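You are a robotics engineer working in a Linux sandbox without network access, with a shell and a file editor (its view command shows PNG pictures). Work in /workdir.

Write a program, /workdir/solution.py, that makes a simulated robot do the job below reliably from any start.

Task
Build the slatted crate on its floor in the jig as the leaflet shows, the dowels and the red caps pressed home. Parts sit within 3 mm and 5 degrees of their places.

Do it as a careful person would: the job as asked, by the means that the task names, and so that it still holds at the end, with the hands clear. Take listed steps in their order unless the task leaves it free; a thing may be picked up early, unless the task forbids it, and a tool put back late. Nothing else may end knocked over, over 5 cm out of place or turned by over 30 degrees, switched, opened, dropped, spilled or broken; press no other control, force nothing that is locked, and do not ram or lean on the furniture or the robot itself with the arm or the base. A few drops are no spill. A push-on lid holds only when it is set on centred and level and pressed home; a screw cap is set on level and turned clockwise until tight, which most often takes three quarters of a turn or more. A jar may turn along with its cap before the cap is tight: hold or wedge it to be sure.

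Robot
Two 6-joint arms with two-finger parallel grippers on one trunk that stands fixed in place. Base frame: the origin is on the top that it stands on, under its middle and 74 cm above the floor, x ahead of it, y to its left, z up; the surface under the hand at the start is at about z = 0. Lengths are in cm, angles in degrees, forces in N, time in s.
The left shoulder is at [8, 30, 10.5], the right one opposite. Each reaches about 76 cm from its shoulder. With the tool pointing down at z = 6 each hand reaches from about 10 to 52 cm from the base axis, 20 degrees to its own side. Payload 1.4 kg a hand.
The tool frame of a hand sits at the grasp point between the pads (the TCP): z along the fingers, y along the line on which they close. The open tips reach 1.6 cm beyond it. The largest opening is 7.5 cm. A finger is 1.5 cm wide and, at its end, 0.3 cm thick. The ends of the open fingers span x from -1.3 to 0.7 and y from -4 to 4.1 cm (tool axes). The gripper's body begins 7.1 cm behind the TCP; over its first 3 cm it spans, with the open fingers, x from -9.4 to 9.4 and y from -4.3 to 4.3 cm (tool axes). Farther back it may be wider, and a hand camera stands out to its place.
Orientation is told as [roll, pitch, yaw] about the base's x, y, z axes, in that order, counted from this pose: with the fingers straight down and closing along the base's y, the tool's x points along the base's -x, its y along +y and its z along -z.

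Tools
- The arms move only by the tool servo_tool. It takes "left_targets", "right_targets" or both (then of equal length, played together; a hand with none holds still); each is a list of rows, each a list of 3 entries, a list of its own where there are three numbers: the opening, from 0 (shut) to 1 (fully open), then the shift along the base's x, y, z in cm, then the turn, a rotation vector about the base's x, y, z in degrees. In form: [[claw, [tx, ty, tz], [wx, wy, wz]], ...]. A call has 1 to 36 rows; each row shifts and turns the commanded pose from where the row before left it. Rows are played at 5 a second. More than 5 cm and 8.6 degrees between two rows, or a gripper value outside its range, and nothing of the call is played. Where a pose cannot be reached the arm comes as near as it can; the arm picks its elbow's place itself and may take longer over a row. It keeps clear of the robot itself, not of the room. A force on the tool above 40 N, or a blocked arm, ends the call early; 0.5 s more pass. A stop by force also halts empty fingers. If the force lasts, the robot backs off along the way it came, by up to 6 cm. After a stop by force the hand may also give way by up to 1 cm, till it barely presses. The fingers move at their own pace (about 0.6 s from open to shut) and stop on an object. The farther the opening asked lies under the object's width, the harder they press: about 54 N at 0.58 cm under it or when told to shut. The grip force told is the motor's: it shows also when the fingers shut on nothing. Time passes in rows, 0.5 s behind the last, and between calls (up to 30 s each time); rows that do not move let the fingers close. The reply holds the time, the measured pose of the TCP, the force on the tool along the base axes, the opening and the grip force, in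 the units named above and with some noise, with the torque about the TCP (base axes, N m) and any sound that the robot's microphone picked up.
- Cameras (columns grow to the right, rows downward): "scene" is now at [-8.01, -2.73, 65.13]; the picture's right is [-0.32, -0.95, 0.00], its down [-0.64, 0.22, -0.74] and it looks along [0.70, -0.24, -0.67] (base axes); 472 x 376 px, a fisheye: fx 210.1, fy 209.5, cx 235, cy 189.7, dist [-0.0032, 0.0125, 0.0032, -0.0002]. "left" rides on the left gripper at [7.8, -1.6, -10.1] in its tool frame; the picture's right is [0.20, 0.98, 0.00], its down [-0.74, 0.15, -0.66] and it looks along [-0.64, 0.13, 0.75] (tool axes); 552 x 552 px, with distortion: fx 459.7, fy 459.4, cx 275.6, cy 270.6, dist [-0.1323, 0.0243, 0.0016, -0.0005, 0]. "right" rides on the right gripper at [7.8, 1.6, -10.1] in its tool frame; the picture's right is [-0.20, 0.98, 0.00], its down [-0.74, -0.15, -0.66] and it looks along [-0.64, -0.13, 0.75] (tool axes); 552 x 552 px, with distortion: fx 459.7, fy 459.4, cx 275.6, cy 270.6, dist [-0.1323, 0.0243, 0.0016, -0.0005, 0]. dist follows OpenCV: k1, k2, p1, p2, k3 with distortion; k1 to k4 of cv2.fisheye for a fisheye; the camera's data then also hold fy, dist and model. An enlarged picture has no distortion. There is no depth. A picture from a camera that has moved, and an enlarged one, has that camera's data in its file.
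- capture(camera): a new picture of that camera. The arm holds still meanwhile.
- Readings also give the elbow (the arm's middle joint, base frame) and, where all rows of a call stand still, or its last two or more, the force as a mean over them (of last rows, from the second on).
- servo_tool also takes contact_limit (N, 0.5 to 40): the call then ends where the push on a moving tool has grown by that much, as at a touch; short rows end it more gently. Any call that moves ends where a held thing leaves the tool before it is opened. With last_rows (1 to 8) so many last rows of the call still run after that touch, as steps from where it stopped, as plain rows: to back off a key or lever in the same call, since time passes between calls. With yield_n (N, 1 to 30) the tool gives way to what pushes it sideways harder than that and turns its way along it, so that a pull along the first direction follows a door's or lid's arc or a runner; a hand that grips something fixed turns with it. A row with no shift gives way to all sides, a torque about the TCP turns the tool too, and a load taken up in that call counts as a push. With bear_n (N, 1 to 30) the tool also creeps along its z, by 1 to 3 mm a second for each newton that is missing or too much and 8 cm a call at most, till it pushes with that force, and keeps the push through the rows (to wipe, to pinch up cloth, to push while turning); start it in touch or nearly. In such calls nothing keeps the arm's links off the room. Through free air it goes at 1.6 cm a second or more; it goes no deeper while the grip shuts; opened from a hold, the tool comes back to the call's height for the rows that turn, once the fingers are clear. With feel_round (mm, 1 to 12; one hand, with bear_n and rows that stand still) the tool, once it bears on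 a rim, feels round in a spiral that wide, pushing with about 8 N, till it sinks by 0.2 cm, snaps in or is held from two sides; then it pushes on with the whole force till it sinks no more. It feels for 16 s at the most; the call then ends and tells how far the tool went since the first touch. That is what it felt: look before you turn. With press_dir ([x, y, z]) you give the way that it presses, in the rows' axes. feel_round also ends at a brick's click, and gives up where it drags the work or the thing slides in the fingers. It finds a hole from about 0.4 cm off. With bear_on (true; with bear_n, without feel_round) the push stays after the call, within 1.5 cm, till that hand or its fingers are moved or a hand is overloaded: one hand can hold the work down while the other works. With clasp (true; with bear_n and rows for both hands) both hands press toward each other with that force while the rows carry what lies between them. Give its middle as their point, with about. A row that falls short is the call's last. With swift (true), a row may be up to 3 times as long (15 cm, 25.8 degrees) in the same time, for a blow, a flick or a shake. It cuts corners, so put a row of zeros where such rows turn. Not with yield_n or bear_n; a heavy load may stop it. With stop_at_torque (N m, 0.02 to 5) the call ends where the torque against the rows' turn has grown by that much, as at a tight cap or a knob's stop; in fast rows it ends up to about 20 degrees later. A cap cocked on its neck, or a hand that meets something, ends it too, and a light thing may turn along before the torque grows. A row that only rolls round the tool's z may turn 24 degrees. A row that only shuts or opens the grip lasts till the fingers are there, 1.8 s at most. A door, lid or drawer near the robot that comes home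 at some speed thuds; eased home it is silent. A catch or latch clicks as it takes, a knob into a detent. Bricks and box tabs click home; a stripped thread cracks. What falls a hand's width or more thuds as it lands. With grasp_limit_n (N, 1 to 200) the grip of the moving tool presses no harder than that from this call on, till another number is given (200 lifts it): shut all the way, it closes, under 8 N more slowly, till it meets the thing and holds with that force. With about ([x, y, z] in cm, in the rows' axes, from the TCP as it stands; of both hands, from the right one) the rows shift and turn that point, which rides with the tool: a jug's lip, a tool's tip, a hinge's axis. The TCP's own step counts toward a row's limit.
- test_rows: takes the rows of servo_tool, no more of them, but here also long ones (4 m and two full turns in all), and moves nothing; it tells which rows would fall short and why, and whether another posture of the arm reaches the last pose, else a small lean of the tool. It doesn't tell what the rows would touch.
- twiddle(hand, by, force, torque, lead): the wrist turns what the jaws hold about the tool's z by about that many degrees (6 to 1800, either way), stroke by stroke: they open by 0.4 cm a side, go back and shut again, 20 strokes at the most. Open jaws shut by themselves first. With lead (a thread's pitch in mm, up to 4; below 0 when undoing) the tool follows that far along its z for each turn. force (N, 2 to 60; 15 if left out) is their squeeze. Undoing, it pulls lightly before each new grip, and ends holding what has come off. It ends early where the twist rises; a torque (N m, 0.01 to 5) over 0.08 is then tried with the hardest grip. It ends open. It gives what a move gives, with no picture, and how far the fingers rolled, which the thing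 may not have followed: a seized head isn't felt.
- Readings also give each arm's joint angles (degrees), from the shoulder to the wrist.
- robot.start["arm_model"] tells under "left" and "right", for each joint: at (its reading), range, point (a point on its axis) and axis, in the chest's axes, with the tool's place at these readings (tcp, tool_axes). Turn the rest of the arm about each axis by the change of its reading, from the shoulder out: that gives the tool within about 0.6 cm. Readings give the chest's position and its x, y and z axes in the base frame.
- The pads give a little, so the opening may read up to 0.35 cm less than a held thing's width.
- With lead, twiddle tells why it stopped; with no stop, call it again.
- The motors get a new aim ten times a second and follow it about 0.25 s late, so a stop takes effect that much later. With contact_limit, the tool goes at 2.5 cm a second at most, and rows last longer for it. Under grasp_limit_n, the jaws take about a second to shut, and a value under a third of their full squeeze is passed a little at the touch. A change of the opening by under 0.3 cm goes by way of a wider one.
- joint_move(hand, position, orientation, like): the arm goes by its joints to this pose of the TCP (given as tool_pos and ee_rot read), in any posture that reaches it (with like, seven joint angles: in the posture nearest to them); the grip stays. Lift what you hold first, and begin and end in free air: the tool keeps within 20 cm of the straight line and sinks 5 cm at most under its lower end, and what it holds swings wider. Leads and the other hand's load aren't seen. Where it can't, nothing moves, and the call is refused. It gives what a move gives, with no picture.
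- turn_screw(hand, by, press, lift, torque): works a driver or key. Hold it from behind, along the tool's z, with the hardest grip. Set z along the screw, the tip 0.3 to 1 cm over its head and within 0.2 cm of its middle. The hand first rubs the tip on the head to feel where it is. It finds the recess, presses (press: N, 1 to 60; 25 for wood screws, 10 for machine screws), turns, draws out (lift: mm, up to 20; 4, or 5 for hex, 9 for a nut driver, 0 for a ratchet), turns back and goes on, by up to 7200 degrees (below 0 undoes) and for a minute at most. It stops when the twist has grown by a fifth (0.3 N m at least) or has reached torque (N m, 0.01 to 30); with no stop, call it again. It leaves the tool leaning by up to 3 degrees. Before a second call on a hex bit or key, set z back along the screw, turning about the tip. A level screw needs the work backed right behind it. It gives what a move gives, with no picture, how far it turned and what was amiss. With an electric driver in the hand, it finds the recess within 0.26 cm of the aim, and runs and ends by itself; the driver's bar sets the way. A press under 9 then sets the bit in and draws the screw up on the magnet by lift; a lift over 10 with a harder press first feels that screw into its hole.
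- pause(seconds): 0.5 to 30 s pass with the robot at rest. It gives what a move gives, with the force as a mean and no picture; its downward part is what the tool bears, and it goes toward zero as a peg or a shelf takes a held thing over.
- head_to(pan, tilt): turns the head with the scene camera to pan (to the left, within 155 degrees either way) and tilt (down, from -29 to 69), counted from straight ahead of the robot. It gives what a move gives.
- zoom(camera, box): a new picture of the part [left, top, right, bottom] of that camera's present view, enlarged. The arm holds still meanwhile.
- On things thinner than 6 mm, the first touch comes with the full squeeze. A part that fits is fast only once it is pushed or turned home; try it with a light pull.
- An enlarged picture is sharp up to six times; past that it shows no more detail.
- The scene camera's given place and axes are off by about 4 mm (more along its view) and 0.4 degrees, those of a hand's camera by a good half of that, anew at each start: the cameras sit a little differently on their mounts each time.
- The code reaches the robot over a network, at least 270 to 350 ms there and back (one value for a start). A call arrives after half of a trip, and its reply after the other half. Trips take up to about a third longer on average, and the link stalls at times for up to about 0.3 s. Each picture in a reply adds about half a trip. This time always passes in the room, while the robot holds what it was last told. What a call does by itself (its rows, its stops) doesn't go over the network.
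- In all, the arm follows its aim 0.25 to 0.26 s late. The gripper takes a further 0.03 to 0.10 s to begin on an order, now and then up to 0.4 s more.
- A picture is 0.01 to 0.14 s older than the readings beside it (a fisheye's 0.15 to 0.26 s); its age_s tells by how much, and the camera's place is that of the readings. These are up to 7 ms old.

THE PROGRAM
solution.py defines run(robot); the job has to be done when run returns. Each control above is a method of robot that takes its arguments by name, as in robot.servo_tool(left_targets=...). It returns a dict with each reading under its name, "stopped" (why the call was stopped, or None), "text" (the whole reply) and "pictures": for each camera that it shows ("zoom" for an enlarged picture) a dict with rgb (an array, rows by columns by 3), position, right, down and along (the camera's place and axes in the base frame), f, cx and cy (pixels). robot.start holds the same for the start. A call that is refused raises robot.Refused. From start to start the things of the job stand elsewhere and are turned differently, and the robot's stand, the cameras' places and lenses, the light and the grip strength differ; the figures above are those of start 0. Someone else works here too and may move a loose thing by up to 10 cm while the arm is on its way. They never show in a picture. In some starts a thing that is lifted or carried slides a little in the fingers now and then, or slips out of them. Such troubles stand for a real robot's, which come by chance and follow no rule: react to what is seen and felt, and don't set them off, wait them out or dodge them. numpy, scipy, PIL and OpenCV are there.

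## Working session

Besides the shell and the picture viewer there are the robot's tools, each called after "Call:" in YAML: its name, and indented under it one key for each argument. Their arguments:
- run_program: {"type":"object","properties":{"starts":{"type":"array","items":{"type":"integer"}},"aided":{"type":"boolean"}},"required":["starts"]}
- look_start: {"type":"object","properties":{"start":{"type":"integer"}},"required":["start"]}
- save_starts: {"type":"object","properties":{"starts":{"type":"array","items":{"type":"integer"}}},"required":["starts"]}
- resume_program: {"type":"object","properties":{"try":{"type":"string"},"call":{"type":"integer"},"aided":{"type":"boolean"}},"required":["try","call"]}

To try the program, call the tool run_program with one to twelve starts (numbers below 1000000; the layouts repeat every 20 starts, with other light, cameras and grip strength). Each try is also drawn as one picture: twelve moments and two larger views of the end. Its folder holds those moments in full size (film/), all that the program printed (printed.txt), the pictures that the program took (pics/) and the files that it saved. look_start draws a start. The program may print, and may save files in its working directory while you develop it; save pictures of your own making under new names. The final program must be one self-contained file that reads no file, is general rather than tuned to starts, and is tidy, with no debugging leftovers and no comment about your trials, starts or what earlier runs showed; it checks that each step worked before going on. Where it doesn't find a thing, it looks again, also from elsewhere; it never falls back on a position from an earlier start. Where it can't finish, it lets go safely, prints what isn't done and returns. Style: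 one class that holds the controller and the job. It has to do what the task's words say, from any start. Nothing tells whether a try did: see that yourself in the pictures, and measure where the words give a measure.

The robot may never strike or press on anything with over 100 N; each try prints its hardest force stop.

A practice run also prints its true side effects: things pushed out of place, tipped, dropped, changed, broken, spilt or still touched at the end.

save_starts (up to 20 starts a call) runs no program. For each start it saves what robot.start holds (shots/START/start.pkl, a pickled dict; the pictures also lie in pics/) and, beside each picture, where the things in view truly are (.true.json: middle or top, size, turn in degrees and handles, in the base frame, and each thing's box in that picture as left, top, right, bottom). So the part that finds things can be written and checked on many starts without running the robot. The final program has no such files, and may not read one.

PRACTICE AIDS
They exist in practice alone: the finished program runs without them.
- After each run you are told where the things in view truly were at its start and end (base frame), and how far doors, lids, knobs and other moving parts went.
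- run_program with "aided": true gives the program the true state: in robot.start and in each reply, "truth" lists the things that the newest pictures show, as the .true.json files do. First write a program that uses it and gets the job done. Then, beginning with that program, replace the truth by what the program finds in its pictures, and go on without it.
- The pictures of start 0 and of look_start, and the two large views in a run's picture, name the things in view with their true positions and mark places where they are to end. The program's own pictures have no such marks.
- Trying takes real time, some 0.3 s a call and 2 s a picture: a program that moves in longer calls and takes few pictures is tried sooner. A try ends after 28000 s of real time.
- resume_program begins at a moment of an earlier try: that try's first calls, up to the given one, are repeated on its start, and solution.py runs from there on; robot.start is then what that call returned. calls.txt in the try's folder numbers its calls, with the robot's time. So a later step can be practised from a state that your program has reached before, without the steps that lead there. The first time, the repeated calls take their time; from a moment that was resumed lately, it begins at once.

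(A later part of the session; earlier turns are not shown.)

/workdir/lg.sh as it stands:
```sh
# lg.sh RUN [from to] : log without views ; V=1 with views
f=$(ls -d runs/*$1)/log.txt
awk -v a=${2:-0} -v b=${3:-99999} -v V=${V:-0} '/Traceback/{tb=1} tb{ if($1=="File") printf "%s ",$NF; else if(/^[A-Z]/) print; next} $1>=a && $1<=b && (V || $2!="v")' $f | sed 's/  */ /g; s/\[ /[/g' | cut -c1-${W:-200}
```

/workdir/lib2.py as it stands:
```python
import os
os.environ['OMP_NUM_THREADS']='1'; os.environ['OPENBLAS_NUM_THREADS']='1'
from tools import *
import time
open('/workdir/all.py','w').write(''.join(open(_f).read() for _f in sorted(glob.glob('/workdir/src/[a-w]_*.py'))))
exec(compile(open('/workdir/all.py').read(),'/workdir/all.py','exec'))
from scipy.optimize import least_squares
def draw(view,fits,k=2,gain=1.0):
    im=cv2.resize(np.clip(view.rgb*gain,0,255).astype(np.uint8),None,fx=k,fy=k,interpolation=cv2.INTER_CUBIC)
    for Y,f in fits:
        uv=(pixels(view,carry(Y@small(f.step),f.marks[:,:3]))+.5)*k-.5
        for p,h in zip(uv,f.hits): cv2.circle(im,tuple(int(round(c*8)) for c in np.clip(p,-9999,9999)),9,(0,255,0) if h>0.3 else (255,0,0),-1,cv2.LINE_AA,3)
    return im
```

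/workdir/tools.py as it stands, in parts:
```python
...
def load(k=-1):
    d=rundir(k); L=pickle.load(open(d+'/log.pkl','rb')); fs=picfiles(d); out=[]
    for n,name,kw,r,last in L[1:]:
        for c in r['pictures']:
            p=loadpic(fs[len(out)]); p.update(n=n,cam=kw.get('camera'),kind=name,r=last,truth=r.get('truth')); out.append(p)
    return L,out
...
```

View /workdir/runs/017_start0/film.png

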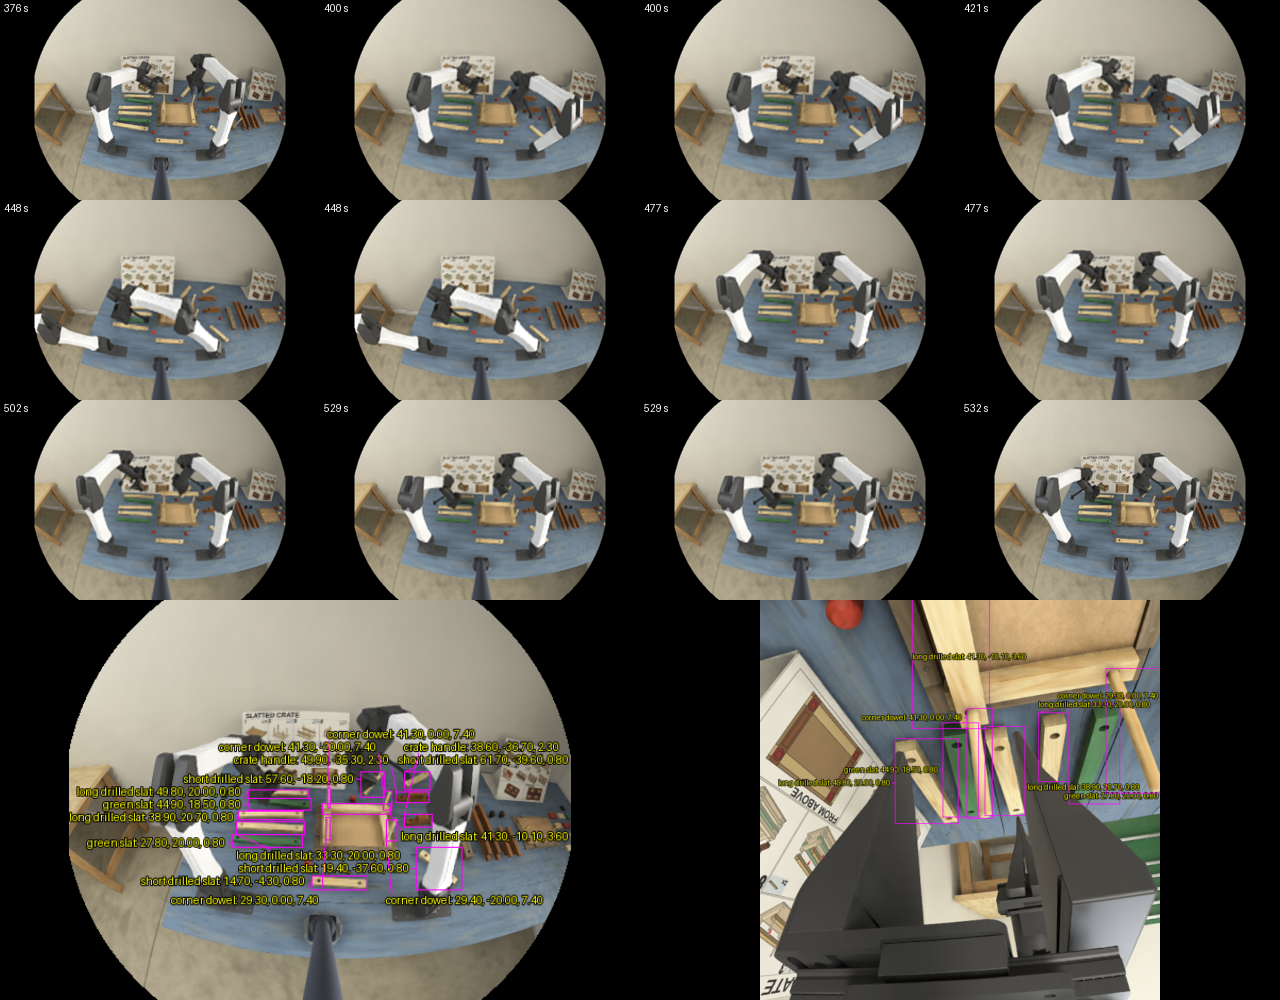

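```bash
cd /workdir && V=1 W=260 sh lg.sh 017_start0 48 90 | grep ' v '; python - <<'E'
import pickle
L=pickle.load(open('runs/017_start0/log.pkl','rb'))
for n,name,kw,r,_ in L[-4:]: print(n,{k[5:]:v for k,v in r.items() if k.startswith('left_') and k[5:9] in('tool','fing','grip','wris')})
E
tail -2 runs/017_start0/calls.txt; cat src/c_vis.py
```

```text
51 v 51 r l14:63 f0:70 l7:84 l8:79 l9:80 g13:72 d17:77 | l14[-1,-4,0] d16[0,-1,0] d17[-1,-2,0] d18[-1,-1,0] d19[-1,-1,0]
52 v 52 l f0:59 h1:73 s2:77 s3:73 h4:65 c5:80 c11:82 l14:77 c15:84 d16:35X52 d17:69 d19:73 s20:67 | l14[-1,-1,0] d16[0,-1,0] d17[-1,-1,0] d18[-1,-1,0] d19[-1,-1,0]
53 v 53 s f0:80 h1:75 s2:80 s3:80 h4:73 c5:84 l14:68 d16:58 d17:38X54 d18:78 d19:77 | l14[-1,-2,0] d16[0,-1,0] d17[-1,-2,0] d18[-1,-1,0] d19[-1,-1,0]
59 v 59 r l14:60 f0:70 l7:83 l8:79 l9:82 g13:71 d17:76 | l14[-1,-1,0] d16[0,-1,0] d17[-1,-2,0] d18[-1,-1,0] d19[-1,-1,0]
60 v 60 l f0:62 h1:71 s2:77 s3:74 h4:70 c5:79 c11:82 l14:76 c15:85 d16:39X32 d17:71 d19:72 s20:71 | l14[-1,-1,0] d16[0,-1,0] d17[-1,-2,-1] d18[-1,-1,0] d19[-1,-1,0]
61 v 61 s f0:78 h1:78 s2:78 s3:77 h4:64 c5:84 l14:69 d16:56 d17:42 d18:78 d19:74 | l14[-1,-1,0] d16[0,-1,0] d17[-1,-2,-1] d18[-1,-1,0] d19[-1,-1,0]
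63 v 63 r l14:61 f0:69 l7:83 l8:79 l9:82 g13:73 d17:78 | l14[-1,-2,1] d16[0,-1,0] d17[-1,-2,-1] d18[-1,-1,0] d19[-1,-1,0]
64 v 64 l f0:58 h1:72 s2:77 s3:72 h4:70 c5:80 c11:81 l14:72 c15:85 d16:39X32 d17:73 d19:72 s20:67 | l14[-1,-2,1] d16[0,-1,0] d17[-1,-2,-1] d18[-1,-1,0] d19[-1,-1,0]
65 v 65 s f0:78 h1:80 s2:78 s3:77 h4:76 c5:83 l14:68 d16:61 d17:39X54 d18:75 d19:75 | l14[-1,-2,0] d16[0,-1,0] d17[-1,-2,-1] d18[-1,-1,0] d19[-1,-1,0]
68 v 68 r l14:71 f0:69 c5:84 l7:83 l8:77 l9:81 g13:71 d17:78 | l14[-1,-1,0] d16[0,-1,0] d17[-1,-2,-1] d18[-1,-1,0] d19[-1,-1,0]
72 v 72 r l14:69 f0:69 l7:83 l8:82 l9:82 g13:73 d17:78 | l14[-1,-1,0] d16[0,-1,0] d17[-1,-2,-1] d18[-1,-1,0] d19[-1,-1,0]
73 v 73 l f0:61 h1:73 s2:77 s3:74 h4:70 c5:80 c11:80 l14:77 c15:85 d16:60 d17:74 d19:67 s20:69 | l14[-1,-1,0] d16[0,-1,0] d17[-1,-2,-1] d18[-1,-1,0] d19[-1,-1,0]
74 v 74 s f0:77 h1:75 s2:72 h4:64 c5:84 l14:69 d16:77 d17:43 d18:78 d19:76 | l14[-1,-1,0] d16[0,-2,0] d17[-1,-2,-1] d18[-1,-2,0] d19[-1,-2,0]
76 v 76 r l14:70 f0:68 c5:86 l7:80 l8:79 l9:77 g13:71 d17:77 | l14[-1,-2,0] d16[0,-2,0] d17[-1,-2,-1] d18[-1,-2,0] d19[-1,-1,0]
77 v 77 l f0:62 h1:73 s2:76 s3:73 h4:69 c5:79 c11:81 l14:76 c15:85 d16:61 d17:73 d19:68 s20:70 | l14[-1,-1,0] d16[0,-2,0] d17[-1,-2,-1] d18[-1,-2,0] d19[-1,-2,0]
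78 v 78 s f0:76 h1:78 s2:72 h4:73 c5:83 l14:67 d16:76 d17:42 d18:78 d19:77 | l14[-1,-2,0] d16[0,-2,0] d17[-1,-1,-1] d18[-1,-1,0] d19[-1,-1,0]
84 v 84 l f0:64 h1:73 s2:76 s3:74 h4:64 c5:80 c11:82 l14:81 c15:84 d16:73 d17:74 d18:75 d19:71 s20:71 | d16[-1,-2,0] d17[-1,-1,-1] d18[-1,-2,0] d19[-1,-1,0]
86 v 86 l f0:57 h1:72 h4:63 c5:78 g6:78 l8:80 l9:83 c11:72 g13:75 l14:76 d16:65 d18:81 s20:49 | d16[-1,-2,0] d17[-1,-1,-1] d18[-1,-2,0] d19[-1,-1,0]
87 {'tool_pos': [38.38, 21.26, 6.8], 'wrist_force': [0.3, -0.5, 2.3], 'finger_gap': 4.4, 'gripper_force': 0.1}
88 {'tool_pos': [38.46, 21.28, 1.85], 'wrist_force': [-0.6, -0.4, 2.3], 'finger_gap': 4.4, 'gripper_force': 0.2}
89 {'tool_pos': [38.48, 21.29, 1.83], 'wrist_force': [-4.7, -0.9, 1.5], 'finger_gap': 2.28, 'gripper_force': 54.2}
90 {'tool_pos': [38.55, 21.2, 7.67], 'wrist_force': [2.2, -0.7, 1.4], 'finger_gap': 0.0, 'gripper_force': 41.6}
333 528.7 s servo_tool
334 531.6 s servo_tool

# ---------------------------------------------------------------- cameras and edges

OPPONENT = np.array([[1 / 3, 1 / 3, 1 / 3], [0.7, -0.7, 0], [0.4, 0.4, -0.8]], np.float32)


def make_view(picture):
    axes = np.array([picture["right"], picture["down"], picture["along"]]).T
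    told = pose(Rotation.from_matrix(axes).as_matrix(), picture["position"])
    return Record(rgb=np.asarray(picture["rgb"], np.uint8), cache={}, told=told, T=told,
                  focal=np.array([picture["f"], picture.get("fy", picture["f"])], float),
                  centre=np.array([picture["cx"], picture["cy"]], float),
                  model=picture.get("model"), dist=picture.get("dist"))


def tones_of(view):
    """The picture as brightness and two colour contrasts."""
    if "tones" not in view.cache:
        view.cache["tones"] = cv2.GaussianBlur(cv2.transform(view.rgb.astype(np.float32), OPPONENT), (0, 0), 0.7)
    return view.cache["tones"]


def pixels(view, rays):
    """Where points, given in the camera's frame, fall in the picture."""
    k = view.dist
    if view.model == "fisheye":
        angle = np.arctan2(size(rays[..., :2]), rays[..., 2])[..., None]
        flat = unit(rays[..., :2]) * angle * np.polyval([k[3], k[2], k[1], k[0], 1], angle ** 2)
    else:
        flat = rays[..., :2] / np.maximum(rays[..., 2:], 1e-3)
        if view.model:
            x, y = flat[..., :1], flat[..., 1:]
            square = np.minimum(x * x + y * y, 4)
            flat = flat * (1 + square * (k[0] + square * (k[1] + square * k[4])) + 2 * (k[2] * y + k[3] * x))
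            flat = flat + square * [k[3], k[2]]
    return flat * view.focal + view.centre


def project(view, points):
    return pixels(view, carry(inverse(view.T), points))


def in_frame(view, uv, border=3):
    return ((uv > border) & (uv < np.array(view.rgb.shape[1::-1]) - 1 - border)).all(-1)


def sample(image, uv):
    uv = np.clip(uv, -1e4, 1e4).astype(np.float32)
    return cv2.remap(image, uv, None, cv2.INTER_LINEAR, borderMode=cv2.BORDER_REPLICATE)


def edge_worth(step, brightness):
    """From 0 to 1: how clear a step in tone across two pixels is."""
    contrast = np.maximum(step / (brightness + 25) - 0.02, 0)
    return contrast / (contrast + 0.06)


def edge_field(view, blur):
    """Edge strength with its doubled direction, smeared out for a coarse search."""
    if 0 not in view.cache:
        gx, gy = (cv2.Sobel(tones_of(view), -1, *order) / 4 for order in ((1, 0), (0, 1)))
        field = np.dstack([(gx * gx - gy * gy).sum(2), 2 * (gx * gy).sum(2)])
        view.cache[0] = unit(field) * edge_worth(np.sqrt(size(field)), tones_of(view)[..., 0])[..., None] ** 2
    if blur not in view.cache:
        view.cache[blur] = cv2.GaussianBlur(view.cache[0], (0, 0), blur) * (math.hypot(blur, 1.5) / 1.5)
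    return view.cache[blur]


def linearise(view, Y, marks):
    """Pixels of the marks at pose Y, their edges' normals, and their motion per step of Y."""
    R = Y[:3, :3]
    rays = carry(Y, marks[:, :3])
    uv = pixels(view, rays + 0.01 * np.r_[[[0, 0, 0]], R.T][:, None])
    slide = (uv[1:] - uv[0]).transpose(1, 2, 0) / 0.01
    along = unit(np.einsum("nij,nj->ni", slide, marks[:, 3:6]))
    return uv[0], along[:, ::-1] * [1, -1], np.concatenate([slide, np.cross(marks[:, None, :3], slide)], 2)


def nearest_edges(view, uv, normals, spread):
    """For each mark the offset of the likeliest edge along its normal, and that edge's worth."""
    offsets = np.arange(-2.5 * spread - 2, 2.5 * spread + 2.1, 0.5)
    lines = uv[:, None] + offsets[:, None] * normals[:, None]
    along = (normals[:, ::-1] * [1.2, -1.2])[:, None]
    tones = (sample(tones_of(view), lines + along) + sample(tones_of(view), lines - along)) / 2
    steps = size(tones[:, 4:] - tones[:, :-4])
    before, here, after = steps[:, :-2], steps[:, 1:-1], steps[:, 2:]
    worth = edge_worth(here, tones[:, 3:-3, 0]) * ((here >= before) & (here > after))
    offsets = offsets[3:-3]
    best = np.arange(len(uv)), (worth * np.exp(-0.5 * (offsets / spread) ** 2)).argmax(1)
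    bend = np.maximum(2 * here[best] - before[best] - after[best], 1e-3)
    return offsets[best[1]] + np.clip((after[best] - before[best]) / bend, -1, 1) / 4, worth[best]


def refine(view, Y, prior, marks, step, spreads):
    """Pulls the marks onto the picture's edges, from the pose Y plus a step."""
    line = marks[:, 6].astype(int)
    for spread in spreads:
        uv, normals, motion = linearise(view, Y @ small(step), marks)
        offset, worth = nearest_edges(view, uv, normals, spread)
        worth = worth * in_frame(view, uv)
        rows = np.einsum("ni,nij->nj", normals, motion)
        target = offset + rows @ step
        shared = 0.3 ** 2 + (0.012 * size(rows[:, :3])) ** 2
        trust = worth / (0.4 ** 2 + shared * np.bincount(line, worth)[line] / 2)
        for scale in (spread, spread * 0.6):
            agree = 1 / (1 + ((target - rows @ step) / scale) ** 2) ** 2
            weighted = rows.T * trust * agree
            step = np.linalg.solve(weighted @ rows + prior, weighted @ target)
    hits = worth * np.exp(-0.5 * ((target - rows @ step) / 0.9) ** 2)
    root = np.sqrt(trust * agree)
    return Record(step=step, rows=rows * root[:, None], target=target * root, hits=hits, marks=marks,
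                  support=hits.mean(), surprise=step @ prior @ step)


def fit_outline(view, Y, covariance, marks_at):
    """Fits an outline whose pose in the camera's frame is about Y. None if too little of it shows."""
    marks = marks_at(Y)
    if len(marks) < 12:
        return None
    covariance = covariance + 1e-9 * np.eye(6)
    prior = np.linalg.inv(covariance)
    uv, normals, motion = linearise(view, Y, marks)
    rows = np.einsum("ni,nij->nj", normals, motion)
    doubt = math.sqrt(((rows @ covariance) * rows).sum(1).max())
    blur = int(np.clip(round(doubt / 5), 1, 7))
    starts = [np.zeros(6)]
    if doubt > 1.5:
        draws = np.random.default_rng(0).normal(0, 1.3, (int(np.clip(150 * doubt, 400, 4000)), 6))
        steps = draws @ np.linalg.cholesky(covariance).T
        some = slice(None, None, len(marks) // 100 + 1)
        facing = np.c_[normals[some, 0] ** 2 - normals[some, 1] ** 2, 2 * normals[some].prod(1)]
        spots = uv[some] + (steps @ motion[some].reshape(-1, 6).T).reshape(len(steps), -1, 2)
        score = np.clip((sample(edge_field(view, blur), spots) * facing).sum(2), 0, 1).mean(1)
        moves = steps @ rows[some].T
        for _ in range(3 if doubt < 6 else 7):
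            best = score.argmax()
            starts.append(steps[best])
            score[np.abs(moves - moves[best]).max(1) < 2 + 2 * blur] = -1
    spreads = [s for s in (10, 6, 3.5) if s < 2.5 * blur] + [2, 1.3]
    fit = max((refine(view, Y, prior, marks, start, spreads) for start in starts),
              key=lambda fit: fit.support - 0.008 * fit.surprise)
    marks = marks_at(Y @ small(fit.step)) if doubt > 1.5 else marks
    return refine(view, Y, prior, marks, fit.step, [1.3, 1.3]) if len(marks) >= 12 else None


def ends_agree(shape, fit):
    """False if a bar's fit rests on its sides alone while one of its ends should be in view."""
    crosswise = np.abs(fit.marks[:, 3]) < 0.8
    ends = [fit.hits[crosswise & (end * fit.marks[:, 0] > shape.reach - 1)] for end in (1, -1)]
    return not shape.reach or all(len(hits) < 14 or hits.mean() > 0.2 for hits in ends)


def shown_marks(view, Y, lines, screen):
    """Point, direction and line number of each mark that is in the picture and not behind the screen."""
    marks = np.concatenate([np.c_[line, np.full(len(line), k)] for k, line in enumerate(lines)])
    marks = marks[in_frame(view, pixels(view, carry(Y, marks[:, :3])))]
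    return marks[~hidden(screen, np.zeros(3), carry(Y, marks[:, :3]))]
```

```bash
cd /workdir && cat src/d_map.py; cat rp.py
```

```text
# ---------------------------------------------------------------- the chart of the table
# A chart is a grid over the table, level with the tops of lying slats. Each cell holds
# its tint in the newest picture, and the tint of all that came nearest to the table's.

CELL = 0.15
CHART_LOW, CHART_HIGH = np.array([-15.0, -99]), np.array([75.0, 99])


def tint(rgb):
    """Warmth (red against blue), greenness and brightness, all as logarithms."""
    red, green, blue = np.moveaxis(np.log(rgb + np.float32(6)), -1, 0)
    return np.stack([red - blue, 2 * green - red - blue, green], -1)


def table_tint(views):
    """The tint of the table, the coolest wide surface in these pictures."""
    tints = []
    for view in views:
        points = lattice((0, -70, 0), (66, 70, 0), 2.0)
        uv = project(view, points)
        shown = in_frame(view, uv)
        uv = uv[shown][~hidden(view.screen, view.T[:3, 3], points[shown])]
        tints += list(tint(sample(view.rgb, uv[None])[0])) if len(uv) else []
    tints = np.array(tints)
    return np.median(tints[tints[:, 0] < np.percentile(tints[:, 0], 15) + 0.25], 0)


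def tint_off_table(view, rgb):
    """Tint counted from the table's; what is nearly overexposed gets back the warmth it lost."""
    return tint(rgb) - view.camera.table + np.clip(rgb[..., :1] / 25 - 9, 0, 1) * [0.3, 0, 0]


def has_colour(tints, colour):
    warm, green, bright = np.moveaxis(tints, -1, 0)
    if colour == "table":
        return (warm < 0.27) & (np.abs(green) < 0.3)
    if colour == "paper":
        return (warm + bright / 2 > 0.33) & (warm < 0.7) & (np.abs(green) < 0.2)
    if colour == "wood":
        return (warm + np.clip(bright, 0, 0.4) / 3 > 0.33) & (np.abs(green - 0.15) < 0.3) & (warm - green - bright < 0.8)
    if colour == "green":
        return green > 0.42
    if colour == "brown":
        return (warm > 0.6) & (green > -0.3 * warm) & (green < 0.3) & (warm - green - bright > 0.8)
    return (warm > 0.8) & (green < -0.3 * warm)


def new_chart():
    grid = np.zeros(np.round((CHART_HIGH - CHART_LOW) / CELL).astype(int), np.float32)
    unseen = np.dstack([grid + np.nan] * 3)
    return Record(tint=unseen, barest=unseen.copy(), holes=grid, rods=grid.copy())


def cell_points(cells, height=0.0):
    return np.concatenate([CHART_LOW + CELL * cells, np.full(cells.shape[:-1] + (1,), height)], -1)


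def read_chart(layer, points):
    cells = np.clip(np.round((points[..., :2] - CHART_LOW) / CELL).astype(int), 0, np.array(layer.shape[:2]) - 1)
    return layer[cells[..., 0], cells[..., 1]]


def disc(radius):
    return cv2.getStructuringElement(cv2.MORPH_ELLIPSE, (2 * round(radius / CELL) + 1,) * 2)


def hole_score(grey):
    """How well a slat's hole, dark in a lighter face, fits at each cell."""
    grey = cv2.GaussianBlur(np.log(grey + 8), (0, 0), 0.7)
    gx, gy = cv2.Sobel(grey, -1, 1, 0) / 8, cv2.Sobel(grey, -1, 0, 1) / 8
    norm = np.hypot(gx, gy) + 0.035
    y, x = np.mgrid[-6:7, -6:7].astype(np.float32)
    radius = np.hypot(x, y) + 1e-6
    ring = np.exp(-0.5 * ((radius - 0.5 / CELL) / 0.6) ** 2)
    ring /= ring.sum() * radius
    return cv2.filter2D(gx / norm, -1, ring * x) + cv2.filter2D(gy / norm, -1, ring * y)


def rod_score(view, feet):
    """How well a dowel that stands in the rack fits at each of these places."""
    across = unit(np.cross(feet - view.T[:3, 3], EZ)) * 0.85
    score, left = np.zeros(len(feet)), np.arange(len(feet))
    for height in (12.5, 10.7, 8.9, 7.1, 5.3):
        if not len(left):
            return score * 0
        points = feet[left] + height * EZ
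        uv = project(view, np.array([points, points + across[left], points - across[left], feet[left] + 14.2 * EZ]))
        inside = in_frame(view, uv).all(0)
        left, uv = left[inside], np.round(uv[:, inside]).astype(int)
        tones = tones_of(view)[uv[..., 1], uv[..., 0]]
        worth = edge_worth(size(tones[1:] - tones[0]) / 2, tones[0, :, 0]).min(0)
        wooden = has_colour(tint_off_table(view, view.rgb[uv[0, :, 1], uv[0, :, 0]]), "wood")
        score[left] += worth / 5
        left = left[wooden & (worth > 0.15)]
    left = left[~hidden(view.screen, view.T[:3, 3], feet[left] + 13.5 * EZ)]
    return score * np.isin(np.arange(len(feet)), left)


def add_to_chart(chart, view, screen=()):
    """Enters what a picture shows, leaving out what the robot or the screen hides."""
    eye = view.T[:3, 3]
    coarse = np.stack(np.mgrid[:len(chart.holes):4, :len(chart.holes[0]):4], -1)
    points = cell_points(coarse + 1.5, SLAT_THICK)
    shown = in_frame(view, project(view, points), 6) & (unit(eye - points)[..., 2] > 0.45)
    shown[shown] = ~hidden(np.concatenate([view.screen, *screen]), eye, points[shown], 0.4)
    if not shown.any():
        return
    (a, b), (c, d) = coarse[shown].min(0), coarse[shown].max(0) + 4
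    cells = np.stack(np.mgrid[a:c, b:d], -1)
    shown = shown.repeat(4, 0).repeat(4, 1)[a:c, b:d]
    rgb = sample(view.rgb, project(view, cell_points(cells, SLAT_THICK))).astype(np.float32)
    tints = tint_off_table(view, cv2.GaussianBlur(rgb, (0, 0), 1.0))
    barer = shown & ~(size(chart.barest[a:c, b:d, :2]) < size(tints[..., :2]))
    chart.tint[a:c, b:d][shown], chart.barest[a:c, b:d][barer] = tints[shown], tints[barer]
    chart.holes[a:c, b:d] = np.maximum(chart.holes[a:c, b:d], hole_score(rgb.mean(2)) * shown)


def add_rods(chart, view):
    """Enters where a picture may show a dowel that stands in the rack."""
    feet = cell_points(np.stack(np.mgrid[:len(chart.holes):2, :len(chart.holes[0]):2], -1) + 0.5)
    shown = in_frame(view, project(view, feet + 9 * EZ)) & (unit(view.T[:3, 3] - feet - 13 * EZ)[..., 2] > 0.25)
    score = np.zeros(shown.shape)
    score[shown] = rod_score(view, feet[shown])
    chart.rods += cv2.dilate(score.repeat(2, 0).repeat(2, 1), disc(0.5))
    view.cache.clear()


def chart_holes(chart):
    peaks = (chart.holes == cv2.dilate(chart.holes, disc(1.0))) & (chart.holes > 0.74)
    return cell_points(np.argwhere(peaks))


def chart_bars(chart):
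    """Likely slats and handles as (kind, pose), the likeliest first: a hole at the end of a strip of one colour."""
    rays, roundness, found = circle(240), cv2.dilate(chart.holes, disc(0.3)), []
    for hole, kind in itertools.product(chart_holes(chart), ("green", "long", "handle", "short")):
        shape = SHAPES[kind]
        strip = lattice((1, -0.6, 0), (2 * shape.reach - 1, 0.6, 0), 0.6)
        points = hole + rays[:, None] * strip[:, :1] + np.cross(EZ, rays)[:, None] * strip[:, 1:2]
        share = has_colour(read_chart(chart.tint, points), shape.colour).mean(1)
        far_hole = np.clip(read_chart(roundness, hole + 2 * shape.reach * rays) - 0.55, 0, 1)
        k = (ndimage.gaussian_filter1d(share, 2, mode="wrap") + far_hole).argmax()
        score = share[k] + far_hole[k] + read_chart(chart.holes, hole)
        if score > 1.75 and share[k] > 0.6 and (kind != "short" or far_hole[k] > 0.15):
            centre = hole + shape.reach * rays[k] + SLAT_THICK / 2 * EZ
            found.append((score, kind, hinge(2, heading(rays[k]), centre)))
    return [entry[1:] for entry in sorted(found, key=lambda entry: -entry[0])]


def chart_floor(chart):
    """The floor's pose: four holes at the corners of a board."""
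    holes = chart_holes(chart)
    for a, b in itertools.permutations(holes, 2):
        if abs(size(b - a) - 20.4) < 0.8:
            T = hinge(2, heading(b - a) - math.pi / 2, (a + b) / 2) @ pose(p=(6.1, 0, 0))
            miss = size(carry(T, 1.02 * SOCKETS)[:, None] - holes).min(1)
            board = read_chart(chart.tint, carry(T, lattice((-5, -7, 0), (5, 7, 0), 1.0)))
            if miss.max() < 0.9 and has_colour(board, "table").mean() < 0.2:
                return shifted(T, FLOOR_TOP * EZ)
    return None


def blobs(mask, thinnest):
    """The points of each patch of a mask, without its parts that are thinner than this."""
    mask = cv2.morphologyEx(mask.astype(np.uint8), cv2.MORPH_OPEN, disc(thinnest / 2))
    labels = ndimage.label(mask)[0]
    return [cell_points(np.argwhere(labels[box] == k + 1) + [box[0].start, box[1].start])
            for k, box in enumerate(ndimage.find_objects(labels))]


def chart_caps(chart):
    """The caps, as (kind, pose): red patches of their size with the table round them."""
    found = []
    for points in blobs(has_colour(chart.tint, "red"), 1.0):
        centre = points.mean(0)
        around = has_colour(read_chart(chart.tint, centre + 2.9 * circle(24)), "table").mean()
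        if 1.8 < len(points) * CELL ** 2 < 12 and size(points - centre).max() < 2.7 and around > 0.3:
            found.append(("cap", pose(p=centre)))
    return found


def chart_rack(chart):
    """The likeliest pose of the rack: four rods in a row."""
    rods = cv2.GaussianBlur(chart.rods, (0, 0), 2)
    peaks = cell_points(np.argwhere((rods == cv2.dilate(rods, disc(1.5))) & (rods > 0.2)))
    best, T = 0.0, None
    for peak, hole in itertools.product(peaks, RACK_HOLES[:2]):
        rows = peak + circle(180)[:, None] * (RACK_HOLES - hole)[:, None]
        scores = np.sqrt(read_chart(rods, rows)).sum(1)
        k = scores.argmax()
        if scores[k] > best:
            best, T = scores[k], hinge(2, 2 * k * DEG, rows[k].mean(0))
    return T


def chart_clutter(chart):
    """Low balls on what lies on the table or borders it."""
    table = has_colour(chart.barest, "table")
    other = cv2.erode((~np.isnan(chart.barest[..., 0]) & ~table).astype(np.uint8), disc(0.6))[::8, ::8] > 0
    other &= ndimage.distance_transform_edt(~table[::8, ::8]) < 9
    return balls_at(cell_points(8 * np.argwhere(other), 2.8), 0.8)


def chart_leaflets(chart):
    """Balls on the sloping front of each sheet that stands on the table and hides the rest of it."""
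    paper = has_colour(chart.tint, "paper")
    table = cv2.morphologyEx((has_colour(chart.tint, "table") & ~paper).astype(np.uint8), cv2.MORPH_OPEN, disc(0.45))
    slope = lattice((0, 0, 0), (16, 0, 24), 2.0)
    slope = slope[slope[:, 0] + slope[:, 2] / 2 < 16] @ [[1, 0, 0], [0, 1, 0], [0.5, 0, 1]] + 2 * EX
    run, fronts = round(12 / CELL), []
    for y in range(0, paper.shape[1], 13):
        for x in np.flatnonzero(paper[:-run, y]):
            if table[:x, y].sum() > run and paper[x:x + run, y].mean() > 0.3 and table[x:, y].mean() < 0.1:
                fronts.append(cell_points(np.array([x, y])))
                break
    fronts = np.reshape(fronts, (-1, 3))
    fronts[:, 0] = [np.median(fronts[np.abs(fronts[:, 1] - y) < 25, 0]) for y in fronts[:, 1]]
    return balls_at((fronts[:, None] + slope).reshape(-1, 3), 1.0)

from lib2 import *
import io
exec(compile(open('/workdir/src/z_dev.py').read(),'/workdir/src/z_dev.py','exec'))
class End(BaseException): pass
class Replay:
    class Refused(Exception): pass
    def __init__(s,name):
        s.d=rundir(name); s.L=pickle.load(open(s.d+'/log.pkl','rb')); s.fs=picfiles(s.d); s.k=0; s.p=0; s.stop=1e9
        s.start=dict(s.L[0][3]); s.start['pictures']={c:loadpic(f) for c in ('scene','left','right') for f in glob.glob(s.d+f'/pics/000_{c}.png')}
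    def __getattr__(s,control):
        def f(**kw):
            if s.k+1>=len(s.L) or s.k>=s.stop or s.L[s.k+1][1]!=control: raise End(s.k,control)
            s.k+=1; r=dict(s.L[s.k][3]); P={}
            for c,p in r['pictures'].items(): P[c]={**p,'rgb':np.array(Image.open(s.fs[s.p]).convert('RGB'))}; s.p+=1
            r['pictures']=P; return r
        return f
def truth(s):
    th={}
    for f in glob.glob(f'/workdir/shots/{s}/pics/*true.json'):
        for t in json.load(open(f))['things']: th[(t['name'],tuple(t['centre']))]=t
    return list(th.values())
def replay(name,stop=1e9,keep=True,out=None):
    r=Replay(name); r.stop=stop; d=Dev(r,out or io.StringIO()); d.checkpoint=lambda:None; V=[]; ad=d.adopt
    def adopt(*a):
        v=ad(*a)
        if keep: V.append(v)
        return v
    d.adopt=adopt
    try: d.build()
    except (End,RuntimeError) as e: print('end',repr(e))
    return d,V
def render(chart):
    t=np.nan_to_num(chart.tint,nan=-9); im=np.full(t.shape[:2]+(3,),255,np.uint8)
    for c,col in (('table',(70,90,160)),('paper',(200,200,200)),('brown',(120,60,10)),('wood',(230,200,120)),('green',(0,160,0)),('red',(255,0,0))): im[has_colour(t,c)]=col
    im[t[...,0]==-9]=0
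    for h in chart_holes(chart): cv2.circle(im,tuple(int(x) for x in ((h[:2]-CHART_LOW)/CELL)[::-1]),4,(255,0,255),2)
    return im[::-1,::-1]
```

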